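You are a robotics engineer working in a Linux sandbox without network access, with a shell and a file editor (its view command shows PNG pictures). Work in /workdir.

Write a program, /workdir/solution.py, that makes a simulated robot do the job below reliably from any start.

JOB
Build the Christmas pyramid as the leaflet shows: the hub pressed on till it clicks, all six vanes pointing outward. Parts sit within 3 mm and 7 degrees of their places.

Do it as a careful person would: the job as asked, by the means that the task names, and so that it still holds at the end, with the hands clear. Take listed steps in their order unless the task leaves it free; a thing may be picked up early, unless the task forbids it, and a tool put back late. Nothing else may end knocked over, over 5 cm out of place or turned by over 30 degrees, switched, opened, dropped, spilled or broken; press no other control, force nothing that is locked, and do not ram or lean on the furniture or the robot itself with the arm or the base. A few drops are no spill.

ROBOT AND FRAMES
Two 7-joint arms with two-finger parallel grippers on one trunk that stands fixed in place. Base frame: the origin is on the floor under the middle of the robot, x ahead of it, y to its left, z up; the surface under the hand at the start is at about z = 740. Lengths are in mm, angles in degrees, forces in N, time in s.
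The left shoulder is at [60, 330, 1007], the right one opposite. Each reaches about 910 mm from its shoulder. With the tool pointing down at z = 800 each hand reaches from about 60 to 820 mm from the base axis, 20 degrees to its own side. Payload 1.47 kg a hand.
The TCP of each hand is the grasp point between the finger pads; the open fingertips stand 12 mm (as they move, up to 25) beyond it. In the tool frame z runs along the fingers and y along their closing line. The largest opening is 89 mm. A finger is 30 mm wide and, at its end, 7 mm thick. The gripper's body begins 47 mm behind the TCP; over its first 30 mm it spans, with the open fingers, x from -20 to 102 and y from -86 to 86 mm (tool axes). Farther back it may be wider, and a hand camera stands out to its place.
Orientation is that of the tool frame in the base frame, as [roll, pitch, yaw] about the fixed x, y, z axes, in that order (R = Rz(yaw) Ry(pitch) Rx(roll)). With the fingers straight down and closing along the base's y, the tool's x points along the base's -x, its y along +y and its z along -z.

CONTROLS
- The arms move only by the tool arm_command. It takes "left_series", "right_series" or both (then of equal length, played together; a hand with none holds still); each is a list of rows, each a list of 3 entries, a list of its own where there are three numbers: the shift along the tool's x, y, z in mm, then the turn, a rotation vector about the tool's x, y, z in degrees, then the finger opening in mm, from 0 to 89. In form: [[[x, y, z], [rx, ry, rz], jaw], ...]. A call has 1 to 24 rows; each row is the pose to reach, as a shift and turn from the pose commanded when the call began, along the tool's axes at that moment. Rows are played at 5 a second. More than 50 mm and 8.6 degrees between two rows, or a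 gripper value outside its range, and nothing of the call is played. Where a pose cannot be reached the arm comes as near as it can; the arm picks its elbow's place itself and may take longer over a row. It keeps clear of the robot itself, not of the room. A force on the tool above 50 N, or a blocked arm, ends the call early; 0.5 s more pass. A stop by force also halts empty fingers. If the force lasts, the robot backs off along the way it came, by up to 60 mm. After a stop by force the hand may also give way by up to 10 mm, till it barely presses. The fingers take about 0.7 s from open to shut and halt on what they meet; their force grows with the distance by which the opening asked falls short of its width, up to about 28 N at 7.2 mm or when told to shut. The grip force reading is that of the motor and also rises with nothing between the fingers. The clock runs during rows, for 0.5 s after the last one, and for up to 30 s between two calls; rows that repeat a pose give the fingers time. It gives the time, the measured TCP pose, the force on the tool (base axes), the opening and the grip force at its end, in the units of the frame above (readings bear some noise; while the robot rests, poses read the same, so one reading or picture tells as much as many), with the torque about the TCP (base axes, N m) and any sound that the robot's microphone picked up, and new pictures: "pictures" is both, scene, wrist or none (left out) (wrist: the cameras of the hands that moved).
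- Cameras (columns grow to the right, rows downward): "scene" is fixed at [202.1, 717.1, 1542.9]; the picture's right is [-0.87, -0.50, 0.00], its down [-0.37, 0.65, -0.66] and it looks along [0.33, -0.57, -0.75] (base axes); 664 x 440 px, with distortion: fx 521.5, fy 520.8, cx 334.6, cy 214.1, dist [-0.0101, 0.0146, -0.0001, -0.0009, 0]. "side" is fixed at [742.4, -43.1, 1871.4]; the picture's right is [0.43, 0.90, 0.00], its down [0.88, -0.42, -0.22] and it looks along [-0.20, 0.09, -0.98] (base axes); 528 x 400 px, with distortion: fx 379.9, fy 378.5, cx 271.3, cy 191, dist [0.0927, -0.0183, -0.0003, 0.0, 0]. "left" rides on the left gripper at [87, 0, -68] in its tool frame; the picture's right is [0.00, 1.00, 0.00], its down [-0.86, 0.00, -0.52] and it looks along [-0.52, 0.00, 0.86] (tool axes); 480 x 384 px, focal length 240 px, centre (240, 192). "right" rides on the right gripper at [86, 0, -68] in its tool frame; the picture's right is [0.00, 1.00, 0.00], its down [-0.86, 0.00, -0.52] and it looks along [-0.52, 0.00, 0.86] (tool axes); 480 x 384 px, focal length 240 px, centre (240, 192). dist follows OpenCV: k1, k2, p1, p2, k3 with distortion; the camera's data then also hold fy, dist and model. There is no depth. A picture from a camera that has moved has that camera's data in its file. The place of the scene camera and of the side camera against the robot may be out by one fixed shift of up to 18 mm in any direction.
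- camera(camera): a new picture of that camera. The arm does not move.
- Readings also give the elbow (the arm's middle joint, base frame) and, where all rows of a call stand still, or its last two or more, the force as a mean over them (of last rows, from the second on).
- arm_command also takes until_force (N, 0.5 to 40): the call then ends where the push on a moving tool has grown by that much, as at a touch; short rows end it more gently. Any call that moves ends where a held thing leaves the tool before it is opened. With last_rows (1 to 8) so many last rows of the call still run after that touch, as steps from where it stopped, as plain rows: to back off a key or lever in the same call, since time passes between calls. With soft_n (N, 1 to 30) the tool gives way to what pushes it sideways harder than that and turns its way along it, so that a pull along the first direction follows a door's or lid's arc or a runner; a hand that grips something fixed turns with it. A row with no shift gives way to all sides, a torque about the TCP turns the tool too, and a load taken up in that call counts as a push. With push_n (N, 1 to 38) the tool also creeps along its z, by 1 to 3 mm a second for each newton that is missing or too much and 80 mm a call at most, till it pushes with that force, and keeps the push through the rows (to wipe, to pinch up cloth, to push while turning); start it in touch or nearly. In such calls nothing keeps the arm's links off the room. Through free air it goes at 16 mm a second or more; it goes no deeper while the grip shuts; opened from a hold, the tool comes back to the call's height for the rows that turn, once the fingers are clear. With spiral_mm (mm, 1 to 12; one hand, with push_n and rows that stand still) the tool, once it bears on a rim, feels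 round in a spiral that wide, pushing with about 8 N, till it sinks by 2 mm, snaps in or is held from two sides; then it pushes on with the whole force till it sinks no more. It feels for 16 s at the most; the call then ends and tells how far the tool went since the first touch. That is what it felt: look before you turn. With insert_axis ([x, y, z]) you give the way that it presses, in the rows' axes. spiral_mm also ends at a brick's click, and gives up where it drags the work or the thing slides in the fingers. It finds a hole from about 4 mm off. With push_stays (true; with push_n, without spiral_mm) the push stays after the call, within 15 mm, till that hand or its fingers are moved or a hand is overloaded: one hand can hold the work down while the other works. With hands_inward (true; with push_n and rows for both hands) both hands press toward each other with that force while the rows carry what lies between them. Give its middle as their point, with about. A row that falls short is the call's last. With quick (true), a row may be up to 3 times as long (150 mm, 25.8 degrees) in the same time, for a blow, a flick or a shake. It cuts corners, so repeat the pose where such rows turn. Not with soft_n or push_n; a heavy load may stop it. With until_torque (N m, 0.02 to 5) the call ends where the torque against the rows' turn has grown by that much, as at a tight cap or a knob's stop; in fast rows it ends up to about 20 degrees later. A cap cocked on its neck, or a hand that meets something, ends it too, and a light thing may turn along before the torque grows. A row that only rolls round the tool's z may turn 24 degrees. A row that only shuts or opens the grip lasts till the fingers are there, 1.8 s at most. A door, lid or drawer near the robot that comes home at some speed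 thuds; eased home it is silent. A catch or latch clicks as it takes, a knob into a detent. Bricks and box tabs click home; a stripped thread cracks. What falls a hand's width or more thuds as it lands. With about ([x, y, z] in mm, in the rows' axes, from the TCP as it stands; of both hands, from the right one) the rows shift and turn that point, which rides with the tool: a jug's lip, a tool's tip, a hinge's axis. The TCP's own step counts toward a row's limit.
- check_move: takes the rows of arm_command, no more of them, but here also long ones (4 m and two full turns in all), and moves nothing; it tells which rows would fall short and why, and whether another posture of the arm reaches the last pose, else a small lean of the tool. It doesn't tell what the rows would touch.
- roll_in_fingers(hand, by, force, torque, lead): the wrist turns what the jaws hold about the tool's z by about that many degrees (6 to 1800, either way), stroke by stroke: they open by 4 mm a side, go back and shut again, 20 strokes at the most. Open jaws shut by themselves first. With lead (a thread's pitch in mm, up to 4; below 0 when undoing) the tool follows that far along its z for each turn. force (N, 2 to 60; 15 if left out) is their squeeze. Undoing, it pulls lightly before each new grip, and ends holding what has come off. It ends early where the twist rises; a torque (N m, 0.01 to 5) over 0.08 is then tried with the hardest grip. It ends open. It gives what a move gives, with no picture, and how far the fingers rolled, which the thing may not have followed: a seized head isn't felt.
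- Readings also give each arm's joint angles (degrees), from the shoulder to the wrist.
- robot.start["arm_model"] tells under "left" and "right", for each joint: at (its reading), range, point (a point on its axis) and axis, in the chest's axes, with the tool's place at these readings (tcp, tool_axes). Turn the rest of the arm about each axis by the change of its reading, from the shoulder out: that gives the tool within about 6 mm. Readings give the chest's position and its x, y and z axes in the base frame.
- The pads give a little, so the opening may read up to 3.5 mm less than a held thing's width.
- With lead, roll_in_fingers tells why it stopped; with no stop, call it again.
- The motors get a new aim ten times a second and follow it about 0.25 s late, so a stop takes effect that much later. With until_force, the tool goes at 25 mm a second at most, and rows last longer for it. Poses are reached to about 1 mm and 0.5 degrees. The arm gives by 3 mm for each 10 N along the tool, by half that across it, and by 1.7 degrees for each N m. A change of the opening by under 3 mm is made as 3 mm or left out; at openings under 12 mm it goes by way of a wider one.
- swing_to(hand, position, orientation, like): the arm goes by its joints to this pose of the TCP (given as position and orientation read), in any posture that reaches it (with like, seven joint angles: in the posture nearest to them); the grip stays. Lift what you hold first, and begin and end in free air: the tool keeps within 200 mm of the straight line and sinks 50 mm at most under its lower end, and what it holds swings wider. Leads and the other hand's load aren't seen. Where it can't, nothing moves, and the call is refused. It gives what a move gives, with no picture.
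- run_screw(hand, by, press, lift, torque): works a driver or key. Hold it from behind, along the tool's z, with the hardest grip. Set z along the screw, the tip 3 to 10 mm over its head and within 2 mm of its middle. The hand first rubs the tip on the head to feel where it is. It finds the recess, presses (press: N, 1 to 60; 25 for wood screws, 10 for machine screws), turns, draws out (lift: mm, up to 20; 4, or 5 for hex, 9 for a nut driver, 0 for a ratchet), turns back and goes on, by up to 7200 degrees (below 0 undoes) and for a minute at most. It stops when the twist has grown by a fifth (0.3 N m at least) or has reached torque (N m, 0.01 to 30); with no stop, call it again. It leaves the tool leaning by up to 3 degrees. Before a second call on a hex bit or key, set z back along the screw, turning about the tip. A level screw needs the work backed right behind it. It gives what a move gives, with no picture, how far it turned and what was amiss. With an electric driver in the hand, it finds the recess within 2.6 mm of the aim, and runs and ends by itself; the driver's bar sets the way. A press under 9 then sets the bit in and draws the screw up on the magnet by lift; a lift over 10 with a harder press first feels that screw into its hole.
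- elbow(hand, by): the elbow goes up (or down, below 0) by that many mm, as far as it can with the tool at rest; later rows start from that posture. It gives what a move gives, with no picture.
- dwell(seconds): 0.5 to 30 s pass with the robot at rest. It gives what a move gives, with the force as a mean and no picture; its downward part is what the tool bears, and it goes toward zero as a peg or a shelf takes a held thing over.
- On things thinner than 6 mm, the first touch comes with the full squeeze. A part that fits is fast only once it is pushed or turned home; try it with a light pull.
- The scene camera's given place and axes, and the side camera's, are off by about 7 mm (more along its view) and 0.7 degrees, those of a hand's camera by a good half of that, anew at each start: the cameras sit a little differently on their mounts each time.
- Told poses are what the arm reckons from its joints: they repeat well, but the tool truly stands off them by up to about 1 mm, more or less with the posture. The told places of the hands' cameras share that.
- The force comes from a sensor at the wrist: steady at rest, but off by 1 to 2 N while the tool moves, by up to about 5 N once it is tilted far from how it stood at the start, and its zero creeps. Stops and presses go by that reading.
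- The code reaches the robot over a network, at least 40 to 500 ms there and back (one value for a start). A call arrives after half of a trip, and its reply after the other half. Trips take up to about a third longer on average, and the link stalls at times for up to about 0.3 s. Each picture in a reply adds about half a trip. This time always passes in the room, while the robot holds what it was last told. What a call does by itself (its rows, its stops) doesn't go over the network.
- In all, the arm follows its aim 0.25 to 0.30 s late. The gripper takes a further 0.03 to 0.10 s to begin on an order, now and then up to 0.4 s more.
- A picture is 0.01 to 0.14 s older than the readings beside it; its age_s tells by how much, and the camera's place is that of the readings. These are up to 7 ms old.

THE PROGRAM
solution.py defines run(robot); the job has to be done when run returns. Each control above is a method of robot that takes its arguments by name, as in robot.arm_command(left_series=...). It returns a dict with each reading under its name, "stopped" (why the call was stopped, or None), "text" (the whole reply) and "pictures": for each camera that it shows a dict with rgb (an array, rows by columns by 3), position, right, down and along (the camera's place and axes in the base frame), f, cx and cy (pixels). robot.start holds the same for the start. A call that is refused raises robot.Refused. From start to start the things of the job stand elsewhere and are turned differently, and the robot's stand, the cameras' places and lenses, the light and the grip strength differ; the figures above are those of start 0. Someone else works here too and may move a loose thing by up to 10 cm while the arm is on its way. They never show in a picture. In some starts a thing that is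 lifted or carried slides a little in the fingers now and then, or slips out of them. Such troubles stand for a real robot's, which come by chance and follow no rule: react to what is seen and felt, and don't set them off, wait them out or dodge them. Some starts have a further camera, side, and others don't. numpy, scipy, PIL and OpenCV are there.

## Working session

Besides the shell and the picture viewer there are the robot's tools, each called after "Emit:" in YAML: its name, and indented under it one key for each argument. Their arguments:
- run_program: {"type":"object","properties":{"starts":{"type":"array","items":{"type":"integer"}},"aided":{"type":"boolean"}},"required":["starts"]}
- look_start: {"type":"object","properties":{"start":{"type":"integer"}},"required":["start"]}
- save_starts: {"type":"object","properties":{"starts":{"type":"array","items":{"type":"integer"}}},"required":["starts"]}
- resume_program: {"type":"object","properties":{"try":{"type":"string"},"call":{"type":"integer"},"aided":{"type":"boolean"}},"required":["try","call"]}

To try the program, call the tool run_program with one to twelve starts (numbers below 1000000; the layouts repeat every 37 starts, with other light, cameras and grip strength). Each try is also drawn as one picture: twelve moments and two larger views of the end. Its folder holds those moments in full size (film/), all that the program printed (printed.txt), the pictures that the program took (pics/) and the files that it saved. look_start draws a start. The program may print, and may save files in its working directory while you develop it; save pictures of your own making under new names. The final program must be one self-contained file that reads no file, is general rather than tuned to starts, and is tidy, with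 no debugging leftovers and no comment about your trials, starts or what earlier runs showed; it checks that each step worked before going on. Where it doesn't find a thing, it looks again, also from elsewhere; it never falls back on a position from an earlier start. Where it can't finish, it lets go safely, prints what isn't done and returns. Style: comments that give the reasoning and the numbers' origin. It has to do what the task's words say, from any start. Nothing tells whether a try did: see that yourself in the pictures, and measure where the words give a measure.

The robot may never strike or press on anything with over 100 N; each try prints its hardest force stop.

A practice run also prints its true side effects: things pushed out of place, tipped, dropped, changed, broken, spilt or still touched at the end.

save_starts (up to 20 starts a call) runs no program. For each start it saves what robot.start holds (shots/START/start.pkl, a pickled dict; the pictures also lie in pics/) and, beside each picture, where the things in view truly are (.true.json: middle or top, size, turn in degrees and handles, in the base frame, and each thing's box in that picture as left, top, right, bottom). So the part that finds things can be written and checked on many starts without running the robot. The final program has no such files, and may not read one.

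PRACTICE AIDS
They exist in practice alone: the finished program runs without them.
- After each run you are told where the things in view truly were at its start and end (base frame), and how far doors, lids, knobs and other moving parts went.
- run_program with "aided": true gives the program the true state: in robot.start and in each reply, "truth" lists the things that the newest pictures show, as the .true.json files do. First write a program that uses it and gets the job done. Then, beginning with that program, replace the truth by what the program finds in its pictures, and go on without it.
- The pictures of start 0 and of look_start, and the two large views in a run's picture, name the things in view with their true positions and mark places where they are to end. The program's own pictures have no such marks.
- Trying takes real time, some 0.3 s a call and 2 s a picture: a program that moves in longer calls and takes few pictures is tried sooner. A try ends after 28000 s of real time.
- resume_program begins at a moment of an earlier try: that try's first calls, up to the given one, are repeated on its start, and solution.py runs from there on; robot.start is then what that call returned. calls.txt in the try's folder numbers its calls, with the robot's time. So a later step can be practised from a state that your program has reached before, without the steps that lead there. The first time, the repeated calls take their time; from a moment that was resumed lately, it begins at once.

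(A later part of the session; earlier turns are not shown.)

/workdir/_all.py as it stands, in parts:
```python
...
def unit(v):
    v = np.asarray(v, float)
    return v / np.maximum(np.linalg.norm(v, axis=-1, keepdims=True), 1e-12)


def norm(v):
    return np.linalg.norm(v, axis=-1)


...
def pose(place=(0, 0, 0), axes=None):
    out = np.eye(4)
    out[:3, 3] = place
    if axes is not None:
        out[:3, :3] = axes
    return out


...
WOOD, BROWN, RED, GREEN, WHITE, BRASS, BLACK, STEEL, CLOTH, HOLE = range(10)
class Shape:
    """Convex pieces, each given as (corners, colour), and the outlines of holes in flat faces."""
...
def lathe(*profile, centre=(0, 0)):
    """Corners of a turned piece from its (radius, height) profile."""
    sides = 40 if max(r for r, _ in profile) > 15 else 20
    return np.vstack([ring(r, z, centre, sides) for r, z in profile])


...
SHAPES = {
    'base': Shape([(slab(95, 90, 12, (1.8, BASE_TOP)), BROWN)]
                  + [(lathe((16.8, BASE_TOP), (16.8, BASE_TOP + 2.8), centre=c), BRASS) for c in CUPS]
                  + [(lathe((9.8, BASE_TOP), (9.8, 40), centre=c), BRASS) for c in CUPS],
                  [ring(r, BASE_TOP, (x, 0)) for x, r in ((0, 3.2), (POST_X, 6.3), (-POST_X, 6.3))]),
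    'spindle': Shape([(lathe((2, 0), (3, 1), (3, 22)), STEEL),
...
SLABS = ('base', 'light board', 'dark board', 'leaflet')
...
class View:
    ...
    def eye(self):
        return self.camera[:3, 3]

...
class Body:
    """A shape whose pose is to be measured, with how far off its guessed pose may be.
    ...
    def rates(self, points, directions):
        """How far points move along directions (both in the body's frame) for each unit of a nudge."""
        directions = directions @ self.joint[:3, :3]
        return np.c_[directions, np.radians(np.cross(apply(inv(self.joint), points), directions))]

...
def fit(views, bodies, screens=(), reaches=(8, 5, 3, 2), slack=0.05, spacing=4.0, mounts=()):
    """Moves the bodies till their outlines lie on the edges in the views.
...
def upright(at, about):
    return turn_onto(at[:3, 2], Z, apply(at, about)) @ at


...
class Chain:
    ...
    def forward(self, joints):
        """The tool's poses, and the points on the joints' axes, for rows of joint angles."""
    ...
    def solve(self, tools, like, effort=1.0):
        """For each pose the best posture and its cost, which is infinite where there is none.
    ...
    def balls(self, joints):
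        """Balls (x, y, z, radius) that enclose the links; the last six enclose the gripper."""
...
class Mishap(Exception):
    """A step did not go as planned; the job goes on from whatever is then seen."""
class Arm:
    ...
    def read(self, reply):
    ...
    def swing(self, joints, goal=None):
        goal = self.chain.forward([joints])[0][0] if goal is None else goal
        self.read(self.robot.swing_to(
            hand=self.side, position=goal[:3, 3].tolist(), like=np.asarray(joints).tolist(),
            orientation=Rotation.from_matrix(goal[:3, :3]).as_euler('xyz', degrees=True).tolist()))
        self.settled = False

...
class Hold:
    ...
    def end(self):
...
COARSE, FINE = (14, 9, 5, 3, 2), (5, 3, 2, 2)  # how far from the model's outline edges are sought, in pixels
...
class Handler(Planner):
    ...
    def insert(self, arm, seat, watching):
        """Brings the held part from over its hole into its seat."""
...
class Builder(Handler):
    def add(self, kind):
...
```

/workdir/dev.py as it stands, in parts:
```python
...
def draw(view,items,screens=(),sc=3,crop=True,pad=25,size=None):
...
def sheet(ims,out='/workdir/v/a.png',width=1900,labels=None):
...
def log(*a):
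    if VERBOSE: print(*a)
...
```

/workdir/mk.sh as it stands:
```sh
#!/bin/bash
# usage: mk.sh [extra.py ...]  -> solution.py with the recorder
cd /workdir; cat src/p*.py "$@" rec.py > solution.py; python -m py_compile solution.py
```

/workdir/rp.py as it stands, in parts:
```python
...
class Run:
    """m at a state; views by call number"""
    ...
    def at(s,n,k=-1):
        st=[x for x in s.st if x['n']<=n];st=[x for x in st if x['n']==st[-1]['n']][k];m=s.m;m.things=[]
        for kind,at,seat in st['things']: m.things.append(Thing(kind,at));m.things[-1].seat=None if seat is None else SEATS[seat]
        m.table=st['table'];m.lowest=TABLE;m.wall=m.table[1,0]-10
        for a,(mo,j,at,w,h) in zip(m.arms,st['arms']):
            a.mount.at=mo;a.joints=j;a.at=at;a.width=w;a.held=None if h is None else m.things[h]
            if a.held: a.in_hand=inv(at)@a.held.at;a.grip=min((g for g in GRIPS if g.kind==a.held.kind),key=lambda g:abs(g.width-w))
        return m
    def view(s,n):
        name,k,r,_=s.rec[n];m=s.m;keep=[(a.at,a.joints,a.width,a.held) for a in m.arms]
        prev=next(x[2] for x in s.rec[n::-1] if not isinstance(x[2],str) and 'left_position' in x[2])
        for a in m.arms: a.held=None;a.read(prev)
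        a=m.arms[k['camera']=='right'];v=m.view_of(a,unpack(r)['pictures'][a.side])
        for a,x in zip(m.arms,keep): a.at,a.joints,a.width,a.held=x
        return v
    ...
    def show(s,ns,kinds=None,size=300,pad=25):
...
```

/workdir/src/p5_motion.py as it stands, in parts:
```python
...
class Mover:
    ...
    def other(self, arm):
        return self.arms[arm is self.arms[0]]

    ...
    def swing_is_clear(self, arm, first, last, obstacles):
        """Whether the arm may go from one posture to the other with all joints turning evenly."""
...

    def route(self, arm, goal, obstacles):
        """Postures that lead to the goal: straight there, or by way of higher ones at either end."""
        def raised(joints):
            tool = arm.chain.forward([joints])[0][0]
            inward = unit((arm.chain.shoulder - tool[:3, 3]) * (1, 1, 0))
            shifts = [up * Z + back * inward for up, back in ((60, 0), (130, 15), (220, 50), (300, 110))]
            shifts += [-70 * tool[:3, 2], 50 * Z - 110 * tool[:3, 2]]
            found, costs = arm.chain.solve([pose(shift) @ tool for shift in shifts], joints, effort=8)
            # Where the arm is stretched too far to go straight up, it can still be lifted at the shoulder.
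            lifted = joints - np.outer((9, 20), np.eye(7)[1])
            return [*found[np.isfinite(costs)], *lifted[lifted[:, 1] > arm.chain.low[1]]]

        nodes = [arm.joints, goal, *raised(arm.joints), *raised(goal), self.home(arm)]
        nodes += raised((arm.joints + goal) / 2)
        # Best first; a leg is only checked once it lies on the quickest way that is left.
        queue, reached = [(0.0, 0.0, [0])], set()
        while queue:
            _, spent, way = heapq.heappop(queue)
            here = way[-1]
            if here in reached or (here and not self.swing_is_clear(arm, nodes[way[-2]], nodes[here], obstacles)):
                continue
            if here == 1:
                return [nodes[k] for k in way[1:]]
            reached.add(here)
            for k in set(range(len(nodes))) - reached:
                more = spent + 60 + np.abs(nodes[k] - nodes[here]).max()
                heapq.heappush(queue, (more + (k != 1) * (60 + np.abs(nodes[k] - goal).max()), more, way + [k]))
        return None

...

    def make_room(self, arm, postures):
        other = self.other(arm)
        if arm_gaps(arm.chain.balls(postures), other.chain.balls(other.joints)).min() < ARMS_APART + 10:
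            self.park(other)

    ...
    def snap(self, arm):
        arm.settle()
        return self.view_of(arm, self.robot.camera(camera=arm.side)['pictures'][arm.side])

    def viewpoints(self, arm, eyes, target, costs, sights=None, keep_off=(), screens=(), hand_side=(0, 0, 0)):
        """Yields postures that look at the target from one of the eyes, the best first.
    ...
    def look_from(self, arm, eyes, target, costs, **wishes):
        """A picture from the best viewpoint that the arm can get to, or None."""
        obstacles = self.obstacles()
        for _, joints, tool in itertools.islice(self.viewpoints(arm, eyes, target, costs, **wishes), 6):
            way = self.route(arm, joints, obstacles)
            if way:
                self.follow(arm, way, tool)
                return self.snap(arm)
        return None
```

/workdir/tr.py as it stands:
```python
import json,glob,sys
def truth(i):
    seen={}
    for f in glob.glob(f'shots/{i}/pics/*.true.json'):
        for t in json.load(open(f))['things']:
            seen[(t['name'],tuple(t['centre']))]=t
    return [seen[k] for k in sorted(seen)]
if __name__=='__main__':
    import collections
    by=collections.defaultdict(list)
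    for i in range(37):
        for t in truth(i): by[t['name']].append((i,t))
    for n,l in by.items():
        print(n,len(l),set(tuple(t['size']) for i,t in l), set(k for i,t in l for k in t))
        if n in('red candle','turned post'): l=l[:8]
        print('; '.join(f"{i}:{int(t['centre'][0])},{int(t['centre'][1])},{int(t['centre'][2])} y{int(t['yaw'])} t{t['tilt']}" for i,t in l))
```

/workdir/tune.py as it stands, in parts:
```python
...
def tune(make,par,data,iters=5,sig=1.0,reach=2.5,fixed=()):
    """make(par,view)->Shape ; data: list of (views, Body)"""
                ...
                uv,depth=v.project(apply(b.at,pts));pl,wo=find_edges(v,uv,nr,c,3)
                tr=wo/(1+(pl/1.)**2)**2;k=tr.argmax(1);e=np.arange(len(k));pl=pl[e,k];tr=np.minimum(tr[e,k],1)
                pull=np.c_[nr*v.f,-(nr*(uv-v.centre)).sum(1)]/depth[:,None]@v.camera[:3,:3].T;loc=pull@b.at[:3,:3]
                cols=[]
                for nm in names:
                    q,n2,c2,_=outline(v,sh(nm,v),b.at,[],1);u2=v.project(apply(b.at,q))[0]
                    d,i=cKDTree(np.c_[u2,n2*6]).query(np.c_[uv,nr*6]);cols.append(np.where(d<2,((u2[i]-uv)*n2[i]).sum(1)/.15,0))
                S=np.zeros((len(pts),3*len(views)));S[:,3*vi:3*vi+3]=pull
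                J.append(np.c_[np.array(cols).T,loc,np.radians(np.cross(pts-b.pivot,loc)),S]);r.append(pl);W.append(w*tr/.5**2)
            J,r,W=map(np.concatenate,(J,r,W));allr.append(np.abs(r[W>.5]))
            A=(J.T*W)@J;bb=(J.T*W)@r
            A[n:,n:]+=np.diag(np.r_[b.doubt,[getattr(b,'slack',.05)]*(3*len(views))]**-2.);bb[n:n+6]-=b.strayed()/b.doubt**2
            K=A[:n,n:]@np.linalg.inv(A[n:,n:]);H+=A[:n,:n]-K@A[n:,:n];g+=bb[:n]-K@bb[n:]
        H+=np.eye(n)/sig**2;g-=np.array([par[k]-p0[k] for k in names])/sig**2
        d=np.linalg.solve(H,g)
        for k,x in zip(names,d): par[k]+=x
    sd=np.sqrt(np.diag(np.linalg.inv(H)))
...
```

```bash
cd /workdir; python - <<'E'
import re
s=open('src/p5_motion.py').read()
a=s.index("    def route(self"); b=s.index("    def make_room")
new='''    def route(self, arm, goal, obstacles, refused):
        """Postures that lead to the goal: straight there, or by way of higher ones at either end."""
        def raised(joints):
            tool = arm.chain.forward([joints])[0][0]
            inward = unit((arm.chain.shoulder - tool[:3, 3]) * (1, 1, 0))
            shifts = [up * Z + back * inward for up, back in ((60, 0), (130, 15), (220, 50), (300, 110))]
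            shifts += [-70 * tool[:3, 2], 50 * Z - 110 * tool[:3, 2]]
            found, costs = arm.chain.solve([pose(shift) @ tool for shift in shifts], joints, effort=8)
            # Where the arm is stretched too far to go straight up, it can still be lifted at the shoulder.
            lifted = joints - np.outer((9, 20), np.eye(7)[1])
            return [*found[np.isfinite(costs)], *lifted[lifted[:, 1] > arm.chain.low[1]]]

        def clear(first, last):
            return (all(np.abs([first, last] - leg).max() > 3 for leg in refused)
                    and self.swing_is_clear(arm, first, last, obstacles))

        nodes = [arm.joints, goal, *raised(arm.joints), *raised(goal), self.home(arm)]
        nodes += raised((arm.joints + goal) / 2)
        # Best first; a leg is only checked once it lies on the quickest way that is left.
        queue, reached = [(0.0, 0.0, [0])], set()
        while queue:
            _, spent, way = heapq.heappop(queue)
            here = way[-1]
            if here in reached or (here and not clear(nodes[way[-2]], nodes[here])):
                continue
            if here == 1:
                return [nodes[k] for k in way[1:]]
            reached.add(here)
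            for k in set(range(len(nodes))) - reached:
                more = spent + 60 + np.abs(nodes[k] - nodes[here]).max()
                heapq.heappush(queue, (more + (k != 1) * (60 + np.abs(nodes[k] - goal).max()), more, way + [k]))
        return None

    def go(self, arm, joints, goal=None):
        """Takes the arm to a posture, by another way if the robot refuses one. Tells whether it got there."""
        obstacles, refused = self.obstacles(), []
        for _ in range(3):
            way = self.route(arm, joints, obstacles, refused)
            if way is None:
                break
            try:
                for leg in way:
                    self.sweep(arm, leg, goal if leg is way[-1] else None)
                return True
            except self.robot.Refused:
                log('  refused', arm.side, np.round(arm.joints), np.round(leg))
                refused.append(np.array([arm.joints, leg]))
        return False

    @staticmethod
    def sweep(arm, joints, goal):
        """One leg of a way. swing_to keeps within 200 mm of the straight line, so a wide arc is taken in parts."""
        arc = arm.chain.forward(np.linspace(arm.joints, joints, 9))[0][:, :3, 3]
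        parts = 1 + int(norm(arc - np.linspace(arc[0], arc[-1], 9)).max() / 140)
        for k, step in enumerate(np.linspace(arm.joints, joints, parts + 1)[1:]):
            arm.swing(step, goal if k == parts - 1 else None)
            if arm.stopped:
                raise Mishap(f'the {arm.side} arm was stopped on its way: {arm.stopped}')

    def travel(self, arm, joints, goal=None, others_yield=True):
        """As go; the other arm makes way if it has to."""
        if not (self.go(arm, joints, goal) or (others_yield and self.park(self.other(arm)) and self.go(arm, joints, goal))):
            raise Mishap(f'the {arm.side} arm finds no clear way')

    def park(self, arm):
        """Sends the arm home. Tells whether it moved."""
        home = self.home(arm)
        return np.abs(arm.joints - home).max() > 10 and self.go(arm, home)

'''
s=s[:a]+new+s[b:]
a=s.index("        obstacles = self.obstacles()\n        for _, joints, tool in itertools.islice")
s=s[:a]+'''        for _, joints, tool in itertools.islice(self.viewpoints(arm, eyes, target, costs, **wishes), 6):
            if self.go(arm, joints, tool):
                return self.snap(arm)
        return None

'''
open('src/p5_motion.py','w').write(s)
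t=open('tune.py').read()
t=t.replace("J.append(np.c_[np.array(cols).T,loc,np.radians(np.cross(pts-b.pivot,loc)),S])","J.append(np.c_[np.array(cols).T,b.rates(pts,loc),S])")
open('tune.py','w').write(t)
E
cat dev.py; ./mk.sh x_orbit.py
```

```text
import glob,os,sys,pickle,time
exec(compile(''.join(open(f).read() for f in sorted(glob.glob('/workdir/src/p*.py'))),'/workdir/_all.py','exec'))
open('/workdir/_all.py','w').write(''.join(open(f).read() for f in sorted(glob.glob('/workdir/src/p*.py'))))
np.set_printoptions(precision=2,suppress=True,linewidth=200)
def told(p):
    C=np.c_[p['right'],p['down'],p['along']];u,_,v=np.linalg.svd(C);return pose(p['position'],u@v)
def draw(view,items,screens=(),sc=3,crop=True,pad=25,size=None):
    P=[]
    for shape,at in items:
        pts,n,c,w=outline(view,shape,at,[*view.screens,*screens,*[i for i in items if i[1] is not at]],3)
        if len(pts): P.append(view.project(apply(at,pts))[0])
    P=np.vstack(P) if P else np.array([[240,192.]])
    lo=np.maximum(P.min(0)-pad,0).astype(int);hi=np.minimum(P.max(0)+pad,view.size).astype(int)
    if not crop: lo,hi=np.array([0,0]),view.size
    if size: sc=min(6,size/max(hi-lo))
    im=cv2.resize(view.rgb[lo[1]:hi[1],lo[0]:hi[0],::-1].astype(np.uint8),None,fx=sc,fy=sc,interpolation=cv2.INTER_CUBIC)
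    for u in (P-lo)*sc: cv2.circle(im,tuple(np.round((u-.5)*16).astype(int)),16 if sc>1.5 else 8,(255,0,255),-1,cv2.LINE_AA,4)
    return im[::-1,::-1].copy()
def sheet(ims,out='/workdir/v/a.png',width=1900,labels=None):
    rows=[[]];w=0
    for k,i in enumerate(ims):
        if labels: i=i.copy();cv2.putText(i,str(labels[k]),(2,12),0,.45,(0,0,0),3);cv2.putText(i,str(labels[k]),(2,12),0,.45,(0,255,255),1)
        if w+i.shape[1]>width and rows[-1]: rows.append([]);w=0
        rows[-1].append(i);w+=i.shape[1]+2
    R=[]
    for r in rows:
        h=max(i.shape[0] for i in r);R.append(np.hstack([cv2.copyMakeBorder(i,0,h-i.shape[0]+2,0,2,0) for i in r]))
    w=max(r.shape[1] for r in R)
    cv2.imwrite(out,np.vstack([cv2.copyMakeBorder(r,0,0,0,w-r.shape[1],0) for r in R]))
def log(*a):
    if VERBOSE: print(*a)
VERBOSE=[]
def show(p): return ''
_time=time
```

Emit:
run_program:
  starts: [2,22]

```text
start 2: the program ran to its end; ended at 320 s after 199 calls; force stops 0; side effects: none; picture: runs/011_start2/film.png
truly, at the start (base frame, mm): pyramid base middle [538.0, -6.0, 760.0], turned 158.0 degrees; platter spindle middle [644.0, 280.0, 833.0], turned 78.0 degrees; little fir middle [357.0, -134.0, 770.0], turned -145.0 degrees; little fir middle [347.0, 374.0, 770.0], turned -14.0 degrees; little fir middle [710.0, 190.0, 770.0], turned -10.0 degrees; turned post middle [483.0, 236.0, 822.0], turned -95.0 degrees; turned post middle [478.0, 176.0, 822.0], turned -95.0 degrees; red bridge bar middle [328.0, 32.0, 748.0], turned -64.0 degrees; red candle middle [379.0, 305.0, 781.0], turned -95.0 degrees; red candle middle [374.0, 245.0, 781.0], turned -95.0 degrees; red candle middle [368.0, 185.0, 781.0], turned -95.0 degrees; red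 candle middle [434.0, 300.0, 781.0], turned -95.0 degrees; wooden vane middle [453.0, -257.0, 768.0], turned -90.0 degrees; wooden vane middle [676.0, -417.0, 749.0], turned -171.0 degrees; wooden vane middle [583.0, -257.0, 768.0], turned -90.0 degrees; wooden vane middle [347.0, -404.0, 749.0], turned -136.0 degrees
truly, at the end (base frame, mm): pyramid base middle [538.0, -6.0, 760.0], turned 158.0 degrees; platter spindle middle [644.0, 280.0, 833.0], turned 78.0 degrees; little fir middle [357.0, -134.0, 770.0], turned -145.0 degrees; little fir middle [346.0, 375.0, 770.0], turned -15.0 degrees; little fir middle [710.0, 190.0, 770.0], turned -10.0 degrees; turned post middle [483.0, 235.0, 822.0], turned -95.0 degrees; turned post middle [478.0, 175.0, 822.0], turned -94.0 degrees; red bridge bar middle [328.0, 32.0, 748.0], turned -64.0 degrees; red candle middle [379.0, 305.0, 781.0], turned -95.0 degrees; red candle middle [374.0, 245.0, 781.0], turned -95.0 degrees; red candle middle [368.0, 185.0, 781.0], turned -95.0 degrees; red candle middle [434.0, 300.0, 781.0], turned -95.0 degrees; wooden vane middle [453.0, -257.0, 768.0], turned -90.0 degrees; wooden vane middle [676.0, -417.0, 749.0], turned -171.0 degrees; wooden vane middle [583.0, -257.0, 768.0], turned -90.0 degrees; wooden vane middle [347.0, -404.0, 749.0], turned -136.0 degrees

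start 22: the program ran to its end; ended at 414 s after 203 calls; force stops 0; side effects: none; picture: runs/011_start22/film.png
truly, at the start (base frame, mm): pyramid base middle [491.0, -101.0, 760.0], turned 140.0 degrees; platter spindle middle [546.0, 166.0, 838.0], turned -92.0 degrees; little fir middle [271.0, 209.0, 770.0], turned 22.0 degrees; little fir middle [224.0, -66.0, 770.0], turned -60.0 degrees; little fir middle [394.0, 351.0, 770.0], turned 9.0 degrees; turned post middle [459.0, 169.0, 822.0], turned -92.0 degrees; turned post middle [457.0, 109.0, 822.0], turned -92.0 degrees; red bridge bar middle [311.0, -47.0, 748.0], turned -100.0 degrees; red candle middle [351.0, 232.0, 781.0], turned -92.0 degrees; red candle middle [349.0, 172.0, 781.0], turned -92.0 degrees; red candle middle [347.0, 112.0, 781.0], turned -92.0 degrees; red candle middle [406.0, 230.0, 781.0], turned -92.0 degrees; wooden vane middle [703.0, -366.0, 749.0], turned -29.0 degrees; wooden vane middle [266.0, -384.0, 749.0], turned -51.0 degrees; wooden vane middle [533.0, -307.0, 768.0], turned -90.0 degrees; wooden vane middle [403.0, -437.0, 768.0], turned -90.0 degrees
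truly, at the end (base frame, mm): pyramid base middle [491.0, -101.0, 760.0], turned 140.0 degrees; platter spindle middle [547.0, 166.0, 838.0], turned -92.0 degrees; little fir middle [271.0, 209.0, 770.0], turned 22.0 degrees; little fir middle [223.0, -66.0, 770.0], turned -60.0 degrees; little fir middle [394.0, 351.0, 770.0], turned 9.0 degrees; turned post middle [460.0, 169.0, 822.0], turned -92.0 degrees; turned post middle [458.0, 108.0, 822.0], turned -91.0 degrees; red bridge bar middle [311.0, -47.0, 748.0], turned -100.0 degrees; red candle middle [352.0, 232.0, 781.0], turned -92.0 degrees; red candle middle [350.0, 172.0, 781.0], turned -92.0 degrees; red candle middle [348.0, 112.0, 781.0], turned -90.0 degrees; red candle middle [407.0, 230.0, 781.0], turned -92.0 degrees; wooden vane middle [703.0, -366.0, 749.0], turned -29.0 degrees; wooden vane middle [266.0, -384.0, 749.0], turned -51.0 degrees; wooden vane middle [533.0, -307.0, 768.0], turned -90.0 degrees; wooden vane middle [403.0, -437.0, 768.0], turned -90.0 degrees
```

```bash
cd /workdir; export OMP_NUM_THREADS=1 OPENBLAS_NUM_THREADS=1; grep -E "orbit|refused" runs/011_start*/log.txt | cut -d: -f2 | tr '\n' ';'; cat > /tmp/a.py <<'E'
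import sys;sys.path.insert(0,'/workdir')
from rp import *
ims=[];lab=[]
for run in('011_start2','011_start22'):
    R=Run(run);ns=[s['n'] for s in R.st if s['label']=='orbit']
    for n in ns:
        m=R.at(n);h=[a.held for a in m.arms if a.held][0]
        if h.kind in('fir','post'):
            i,l=R.show([n],size=330,pad=10);ims+=i;lab+=l
sheet(ims,labels=lab)
E
python /tmp/a.py
```

```text
56 refused right [-17. -6. 8. 121. 48. 98. -48.] [-13. 37. 20. 120. 92. 120. -90.];58 refused right [ -6. 22. -5. 111. 68. 119. -70.] [-13. 37. 20. 120. 92. 120. -90.];60 refused right [-10. 21. 8. 115. 80. 120. -80.] [-13. 37. 20. 120. 92. 120. -90.];64 orbit fir [ 60. -164. -72.];67 orbit fir [ 107. -125. -93.];97 refused right [-32. 11. 20. 100. 34. 102. -40.] [-25. 43. 35. 103. 73. 109. -80.];99 refused right [-29. 18. 28. 101. 54. 105. -60.] [-25. 43. 35. 103. 73. 109. -80.];101 refused right [-38. 27. 35. 89. 47. 110. -55.] [-25. 43. 35. 103. 73. 109. -80.];102 refused right [-38. 27. 35. 89. 47. 110. -55.] [ -3. 47. 11. 87. 80. 126. -75.];104 refused right [-31. 23. 26. 82. 54. 117. -50.] [ -3. 47. 11. 87. 80. 126. -75.];106 refused right [-32. 14. 26. 82. 53. 117. -50.] [ -3. 47. 11. 87. 80. 126. -75.];110 orbit candle [ 67. -178. -22.];113 orbit candle [ 99. -114. -117.];114 refused right [ -6. 26. 8. 129. 99. 119. -40.] [-20. 57. 30. 93. 74. 118. -75.];115 refused right [ -6. 26. 8. 129. 99. 119. -40.] [-23. 56. 31. 91. 75. 120. -70.];117 refused right [-50. 45. 47. 125. 75. 99. -40.] [ -10. 63. 31. 75. 73. 125. -115.];120 orbit candle [ 122. -145. -26.];150 orbit post [108. -89. 21.];153 orbit post [102. -83. -55.];156 orbit post [ 46. -123. 56.];157 refused right [ -12. 20. 15. 117. 76. 102. -135.] [ -12. 32. 19. 145. 109. 118. -120.];158 refused right [ -12. 20. 15.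 117. 76. 102. -135.] [ -12. 23. 19. 145. 109. 118. -120.];160 refused right [ -14. 24. 8. 110. 71. 109. -135.] [ -12. 32. 19. 145. 109. 118. -120.];163 orbit post [ 40. -104. -88.];166 orbit post [ -38. -213. 7.];170 orbit post [ 48. -132. -20.];57 orbit fir [ 140. -117. -49.];58 refused right [ -0. 23. -3. 110. 83. 119. -35.] [ -9. 17. 8. 141. 104. 118. -45.];60 refused right [ -6. 30. -6. 102. 79. 125. -35.] [ -9. 17. 8. 141. 104. 118. -45.];62 refused right [ -6. 21. -5. 102. 79. 125. -35.] [ -9. 17. 8. 141. 104. 118. -45.];63 refused right [ -6. 21. -5. 102. 79. 125. -35.] [ -8. 57. 22. 72. 75. 130. -10.];67 orbit fir [161. -28. -95.];70 orbit fir [ 65. -175. -25.];105 orbit candle [162. 95. -27.];109 orbit candle [ 64. 178. -24.];112 orbit candle [118. 141. 49.];116 orbit candle [-32. 186. 27.];148 orbit post [122. 71. -0.];151 orbit post [ 69. 122. -17.];154 orbit post [84. 99. 55.];157 orbit post [105. 62. -71.];161 orbit post [ -1. 216. 7.];163 refused left [-25. -15. 11. 114. 62. 100. 75.] [ -8. 18. 8. 142. 107. 109. 150.];165 refused left [-41. -14. 20. 93. 68. 113. 90.] [ -8. 18. 8. 142. 107. 109. 150.];167 refused left [-40. -23. 19. 93. 68. 113. 90.] [ -8. 18. 8. 142. 107. 109. 150.];171 orbit post [-90. 107. 20.];
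```

View /workdir/v/a.png

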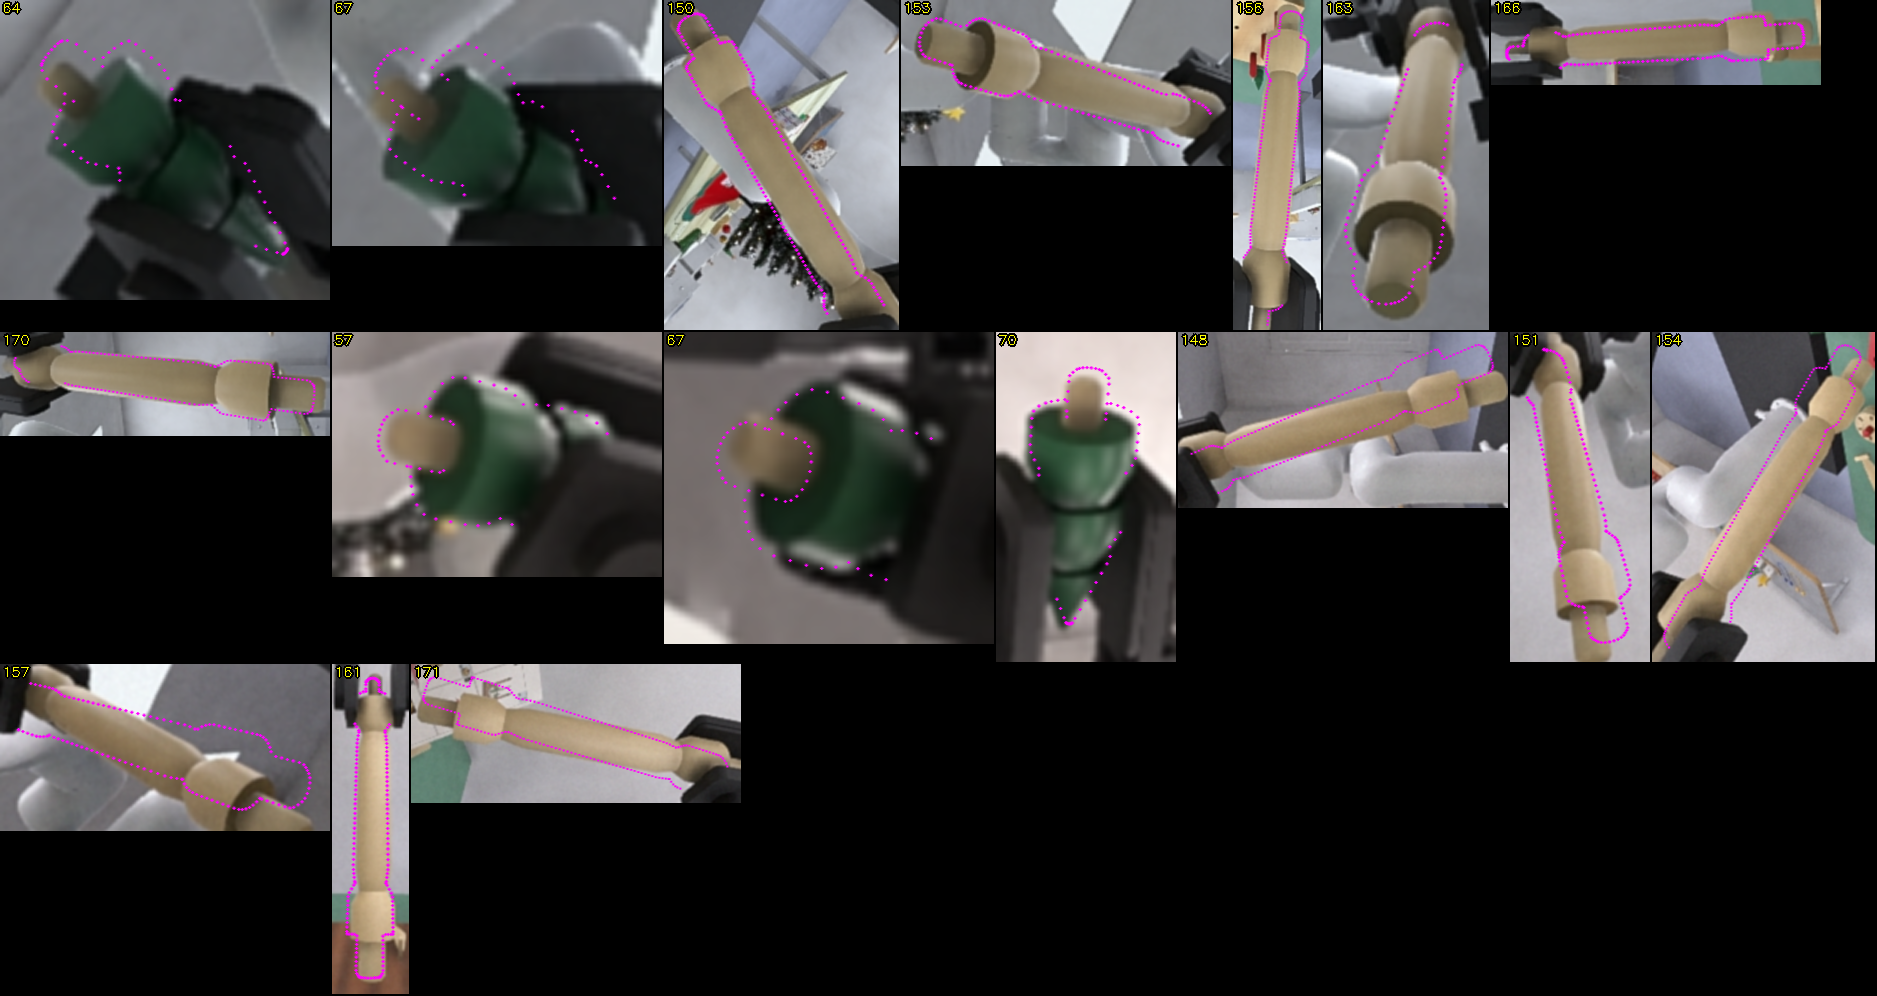

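```bash
cd /workdir; export OMP_NUM_THREADS=1 OPENBLAS_NUM_THREADS=1; cat > /tmp/a.py <<'E'
import sys;sys.path.insert(0,'/workdir')
from rp import *
for run in('011_start2','011_start22'):
    R=Run(run);m=R.m;seen=set()
    for n,(name,k,r,_) in enumerate(R.rec):
        if name=='swing_to' and n>50:
            a=m.arms[k['hand']=='right'];o=m.other(a);q=np.array(k['like']);key=tuple(np.round(q))
            B=a.chain.balls(q)[0];O=o.chain.balls(o.joints)[0];G=norm(B[:,None,:3]-O[:,:3])-B[:,None,3]-O[:,3];i,j=np.unravel_index(G.argmin(),G.shape)
            T=a.chain.forward([q])[0][0];P=a.chain.forward([q])[1][0]
            if key not in seen and (G.min()<90 or isinstance(r,str)): print('REF' if isinstance(r,str) else 'ok ',np.round(q),'gap %.0f'%G.min(),i,j,'tcp',np.round(T[:3,3]),'z',np.round(T[:3,2],1),'elbow',np.round(P[3]),'wrist',np.round(P[5]))
            seen.add(key)
        if not isinstance(r,str) and 'left_position' in r:
            for a in m.arms: a.held=None;a.read(r)
E
python /tmp/a.py | tr -s ' ' | sed 's/\. / /g' | sort
```

```text
REF [ -10 63 31 75 73 125 -115.] gap 33 14 14 tcp [ 507 -45 1050.] z [-0.6 0.5 0.6] elbow [ 342 -353 1101.] wrist [ 632 -241 938.]
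REF [ -12 23 19 145 109 118 -120.] gap 38 14 14 tcp [ 415 -57 1041.] z [0.1 0.8 0.6] elbow [ 219 -346 1258.] wrist [ 369 -293 945.]
REF [ -12 32 19 145 109 118 -120.] gap 79 14 14 tcp [417 -58 995.] z [0.2 0.8 0.6] elbow [ 255 -354 1230.] wrist [ 356 -290 900.]
REF [ -3 47 11 87 80 126 -75.] gap 33 14 14 tcp [ 501 -60 1054.] z [-0.6 0.7 0.4] elbow [ 309 -335 1170.] wrist [ 608 -287 992.]
REF [ -8 18 8 142 107 109 150.] gap 67 14 14 tcp [ 459 88 1019.] z [ 0.2 -0.9 0.4] elbow [ 200 343 1269.] wrist [389 333 974.]
REF [ -8 57 22 72 75 130 -10.] gap 31 14 14 tcp [ 511 -71 1071.] z [-0.7 0.6 0.4] elbow [ 332 -346 1126.] wrist [ 647 -274 989.]
REF [ -9 17 8 141 104 118 -45.] gap 37 14 14 tcp [ 439 -90 1062.] z [0 0.8 0.5] elbow [ 195 -343 1272.] wrist [ 397 -333 985.]
REF [-13 37 20 120 92 120 -90.] gap 34 14 14 tcp [ 462 -63 1044.] z [-0.2 0.7 0.6] elbow [ 276 -363 1210.] wrist [ 486 -297 937.]
REF [-20 57 30 93 74 118 -75.] gap 80 14 14 tcp [ 506 -87 1015.] z [-0.4 0.7 0.6] elbow [ 322 -399 1131.] wrist [ 582 -312 911.]
REF [-23 56 31 91 75 120 -70.] gap 84 14 14 tcp [ 524 -115 1041.] z [-0.4 0.7 0.6] elbow [ 316 -411 1136.] wrist [ 594 -339 934.]
REF [-25 43 35 103 73 109 -80.] gap 32 14 14 tcp [ 488 -68 1054.] z [-0.4 0.8 0.4] elbow [ 282 -402 1192.] wrist [ 559 -310 997.]
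ok [ -0 23 -3 110 83 119 -35.] gap 32 14 14 tcp [ 480 -101 1085.] z [-0.4 0.9 0.2] elbow [ 223 -334 1256.] wrist [ 525 -355 1079.]
ok [ -1 -11 -3 130 76 89 15.] gap 31 14 14 tcp [ 452 119 1115.] z [-0 -1 -0.2] elbow [ 58 332 1305.] wrist [ 393 354 1204.]
ok [ -1 29 3 107 75 117 -90.] gap 41 14 14 tcp [ 456 -73 1040.] z [-0.5 0.8 0.2] elbow [ 247 -330 1239.] wrist [ 542 -317 1048.]
ok [ -12 -4 8 150 105 102 -145.] gap 43 14 14 tcp [ 434 112 1077.] z [ 0.2 -0.9 0.3] elbow [ 93 330 1303.] wrist [ 346 354 1060.]
ok [ -13 19 16 117 76 101 -135.] gap 42 14 14 tcp [ 464 -70 1036.] z [-0.3 0.9 0.1] elbow [ 204 -349 1267.] wrist [ 498 -323 1076.]
ok [ -14 54 29 90 76 121 -125.] gap 32 14 14 tcp [ 497 -55 1050.] z [-0.5 0.6 0.6] elbow [ 322 -370 1143.] wrist [ 596 -270 947.]
ok [ -16 27 22 139 106 117 -105.] gap 34 14 14 tcp [ 437 -63 1044.] z [0.1 0.8 0.6] elbow [ 233 -359 1247.] wrist [ 397 -298 943.]
ok [ -26 39 32 114 84 112 -140.] gap 31 14 14 tcp [ 478 -79 1061.] z [-0.3 0.8 0.6] elbow [ 268 -402 1208.] wrist [ 512 -318 970.]
ok [ -28 15 29 139 99 105 -100.] gap 32 14 14 tcp [ 443 -77 1055.] z [0 0.9 0.4] elbow [ 178 -363 1278.] wrist [ 404 -329 1012.]
ok [ -5 26 6 129 99 120 -40.] gap 32 14 14 tcp [ 456 -75 1053.] z [-0.1 0.8 0.5] elbow [ 234 -338 1248.] wrist [ 452 -320 973.]
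ok [ -6 21 -6 102 79 125 -35.] gap 75 14 14 tcp [ 491 -163 1136.] z [-0.4 0.9 0.1] elbow [ 213 -351 1261.] wrist [ 537 -417 1141.]
ok [ -8 39 16 121 98 126 -90.] gap 32 14 14 tcp [ 457 -58 1043.] z [-0.2 0.7 0.7] elbow [ 284 -347 1202.] wrist [ 472 -281 913.]
ok [ 0 30 -3 118 82 121 -45.] gap 77 14 14 tcp [ 443 -95 1012.] z [-0.3 0.9 0.3] elbow [ 251 -331 1235.] wrist [ 498 -346 986.]
ok [ 1 25 -1 100 69 117 -40.] gap 32 14 14 tcp [ 466 92 1067.] z [-0.6 -0.8 -0 ] elbow [ 230 328 1251.] wrist [ 555 329 1118.]
ok [ 16 11 -24 113 78 111 145.] gap 38 14 14 tcp [ 477 -122 1112.] z [-0.3 1 -0 ] elbow [ 163 -322 1286.] wrist [ 488 -375 1163.]
ok [ 2 49 9 72 70 124 145.] gap 34 14 14 tcp [ 505 -42 1045.] z [-0.7 0.7 0.1] elbow [ 314 -315 1162.] wrist [ 643 -260 1053.]
ok [ 3 16 -1 101 59 105 55.] gap 35 14 14 tcp [ 473 94 1067.] z [-0.5 -0.8 -0.3] elbow [ 190 325 1275.] wrist [ 531 314 1191.]
ok [-10 17 1 94 64 116 45.] gap 80 14 14 tcp [ 498 166 1131.] z [-0.4 -0.9 -0.2] elbow [ 196 352 1271.] wrist [ 539 405 1219.]
ok [-10 21 7 115 80 120 -80.] gap 27 14 14 tcp [ 448 -104 1091.] z [-0.4 0.9 0.3] elbow [ 212 -349 1262.] wrist [ 506 -354 1070.]
ok [-12 38 13 82 65 117 150.] gap 77 14 14 tcp [ 532 -125 1071.] z [-0.6 0.8 -0 ] elbow [ 277 -365 1208.] wrist [ 615 -365 1113.]
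ok [-14 14 14 115 71 102 -90.] gap 39 14 14 tcp [ 461 91 1056.] z [-0.4 -0.9 -0.1] elbow [ 182 347 1278.] wrist [ 496 338 1123.]
ok [-16 41 23 89 62 119 15.] gap 55 14 14 tcp [ 480 99 1046.] z [-0.7 -0.7 0.2] elbow [ 287 374 1195.] wrist [ 602 327 1048.]
ok [-17 23 18 115 78 107 45.] gap 38 14 14 tcp [ 471 -84 1054.] z [-0.3 0.9 0.2] elbow [ 220 -362 1256.] wrist [ 509 -340 1058.]
ok [-25 -18 19 121 67 91 75.] gap 34 14 14 tcp [ 448 128 1160.] z [-0 -0.9 -0.5] elbow [ 29 296 1301.] wrist [ 378 336 1296.]
ok [-28 37 37 91 63 109 -25.] gap 31 14 14 tcp [ 507 98 1101.] z [-0.5 -0.8 0.1] elbow [ 260 400 1216.] wrist [ 590 343 1108.]
ok [-29 18 28 101 54 105 -60.] gap 71 14 14 tcp [ 476 -145 1077.] z [-0.5 0.8 -0.3] elbow [ 189 -373 1272.] wrist [ 530 -373 1186.]
ok [-33 -19 32 146 99 83 145.] gap 40 14 14 tcp [ 456 100 1063.] z [ 0.2 -1 -0.1] elbow [ 33 278 1299.] wrist [ 343 319 1140.]
ok [-39 22 41 108 69 102 -80.] gap 30 14 14 tcp [ 490 108 1108.] z [-0.4 -0.9 0.1] elbow [ 197 395 1263.] wrist [ 522 363 1134.]
```

```bash
cd /workdir; export OMP_NUM_THREADS=1 OPENBLAS_NUM_THREADS=1; cat > /tmp/a.py <<'E'
import sys;sys.path.insert(0,'/workdir')
from rp import *
def data(kind):
    D=[]
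    for run in('011_start2','011_start22','009_start22','009_start2','009_start0','010_start2','010_start22'):
        R=Run(run);vs=[];b=None
        for s in R.st:
            m=R.at(s['n']);h=[a for a in m.arms if a.held]
            if s['label']=='orbit' and h[0].held.kind==kind:
                vs.append(R.view(s['n']));b=Body(SHAPES[kind],h[0].held.at,(5,5,5,6,6,.1 if kind!='hub' else 5));b.slack=.6
        if len(vs)>1: D.append((vs,b))
    return D
if __name__=='__main__':
  ims=[]
  for kind in('fir',):
    for vs,b in data(kind):
        fit(vs,[b],(),COARSE,slack=.6,spacing=2)
        ims+=[draw(v,[(b.shape,b.at)],size=420,pad=8) for v in vs]
  sheet(ims)
E
cp /tmp/a.py od.py; python /tmp/a.py
```

```text
(no output)
```

View /workdir/v/a.png

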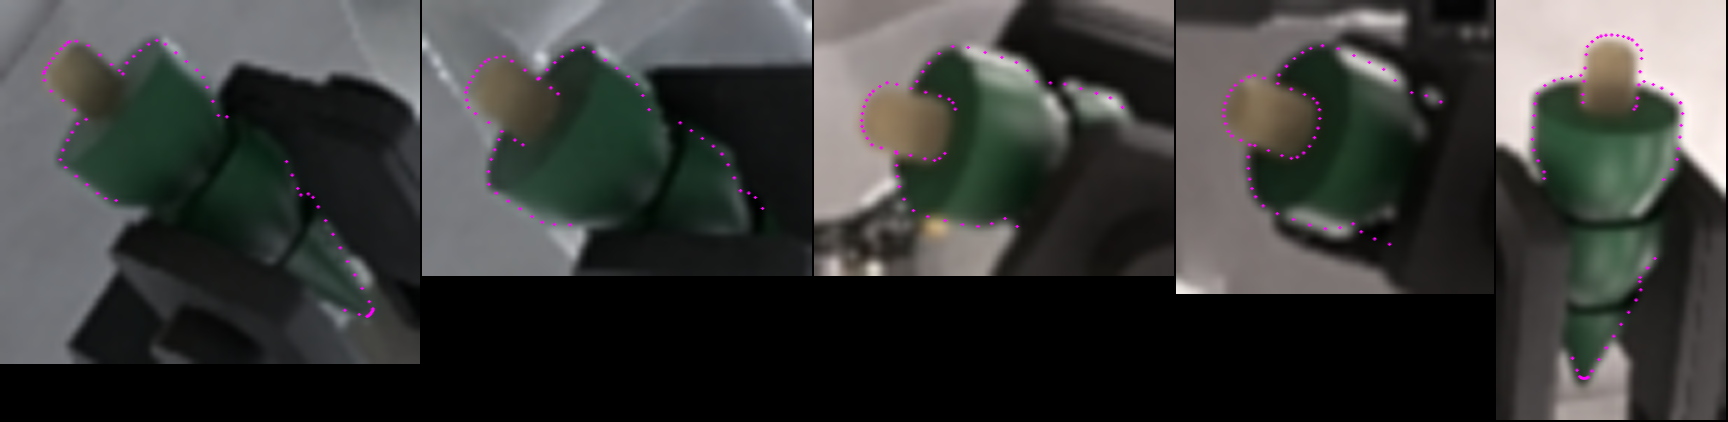

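```bash
cd /workdir; export OMP_NUM_THREADS=1 OPENBLAS_NUM_THREADS=1; cat > /tmp/b.py <<'E'
import sys;sys.path.insert(0,'/workdir')
import od,tune as T
from od import *
def table_data(kind,z):
    D=[]
    for run in('011_start2','011_start22','009_start22','009_start2','009_start0','010_start2','010_start22'):
        R=Run(run);ns=[s['n'] for s in R.st if s['label'].strip()=='reach_in short %.1f'%0 or s['label'].strip().startswith('reach_in')]
        for n in ns:
            m=R.at(n);t=min((t for t in m.things),key=lambda t:min(norm(t.middle-a.at[:3,3]) for a in m.arms)+1000*(t.kind in SLABS))
            if t.kind!=kind or t.tilt>4: continue
            cams=[k for k in range(n) if R.rec[k][0]=='camera'][-2:]
            at=t.at.copy();at[2,3]=z
            vs=[R.view(k) for k in cams]
            for v in vs: v.screens=v.screens+[(o.shape,o.at) for o in m.things if o is not t]
            b=Body(SHAPES[kind],upright(at,Z*0),(3,3,.3,1,1,.1),pose());b.slack=.3;D.append((vs,b))
    return D
def fir(p,v):
    return Shape([(lathe((p['rp']-1,p['z0']),(p['rp'],p['z0']+1.2),(p['rp'],p['z1'])),WOOD),
      (lathe((p['r1'],p['z1']),(p['r1m'],p['z1']+8),(p['r1t'],p['z2'])),GREEN),(lathe((p['r2'],p['z2']),(p['r2m'],p['z2']+8),(p['r2t'],p['z3'])),GREEN),(lathe((p['r3'],p['z3']),(.8,p['z4'])),GREEN)])
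def post(p,v):
    return Shape([(lathe((p['rp']-1.2,p['z0']),(p['rp'],p['z0']+1.5),(p['rp'],p['z1'])),WOOD),
     (lathe((p['r1'],p['z1']),(p['r1'],p['z2']),(p['rn'],p['z3'])),WOOD),(lathe((p['rn'],p['z3']),(p['rs'],p['z3']+7),(p['rm'],78),(p['rs'],p['z4']-7),(p['rn'],p['z4'])),WOOD),
     (lathe((p['rn'],p['z4']),(p['r1'],p['z5']),(p['r1'],p['z6'])),WOOD),(lathe((p['rt'],p['z6']),(p['rt'],p['z7']-1.5),(p['rt']-1.2,p['z7'])),WOOD)])
def candle(p,v):
    return Shape([(lathe((p['r']-1,p['z0']),(p['r'],p['z0']+1.2),(p['r'],p['z1']),(p['rt'],p['z2'])),RED)])
P=dict(fir=(fir,dict(z0=0,rp=4.2,z1=10,r1=11.4,r1m=11.4,r1t=7,z2=26,r2=10.3,r2m=10.3,r2t=6.2,z3=42,r3=8,z4=60),740),
 post=(post,dict(z0=0,rp=5.9,z1=16,r1=10.5,z2=32,rn=7.5,z3=37,rs=8.5,rm=8.5,z4=119,z5=124,z6=140,rt=4.2,z7=154),745),
 candle=(candle,dict(z0=0,r=6.9,z1=62,rt=2,z2=68),745))
ims=[]
for kind in sys.argv[1:]:
    f,p,z=P[kind];D=data(kind);D2=table_data(kind,z);print(kind,len(D),len(D2))
    for vs,b in D: fit(vs,[b],(),COARSE,slack=.6,spacing=2)
    p=T.tune(f,p,D+D2,iters=4,fixed=())
    S=f(p,None)
    ims+=[draw(v,[(S,b.at)],size=300,pad=8) for vs,b in (D+D2[:4]) for v in vs[:4]]
sheet(ims)
E
time python /tmp/b.py fir post candle
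```

```text
fir 2 8
mad 0.254 z0=0.81±0.27 rp=3.94±0.12 z1=9.68±0.13 r1=11.23±0.05 r1m=11.44±0.04 r1t=8.56±0.23 z2=25.11±0.21 r2=10.23±0.06 r2m=10.36±0.06 r2t=5.75±0.26 z3=41.73±0.11 r3=7.77±0.05 z4=59.84±0.14
post 2 3
mad 0.436 z0=0.13±0.15 rp=6.03±0.04 z1=17.24±0.14 r1=10.60±0.03 z2=31.04±0.20 rn=6.98±0.05 z3=38.14±0.18 rs=8.85±0.03 rm=8.90±0.04 z4=117.56±0.17 z5=124.52±0.18 z6=137.77±0.12 rt=4.08±0.05 z7=154.59±0.14
candle 2 2
mad 0.257 z0=1.21±0.43 r=6.71±0.02 z1=63.35±0.31 rt=3.27±0.31 z2=69.20±0.44
real	0m6.955s
user	0m6.756s
sys	0m0.184s
```

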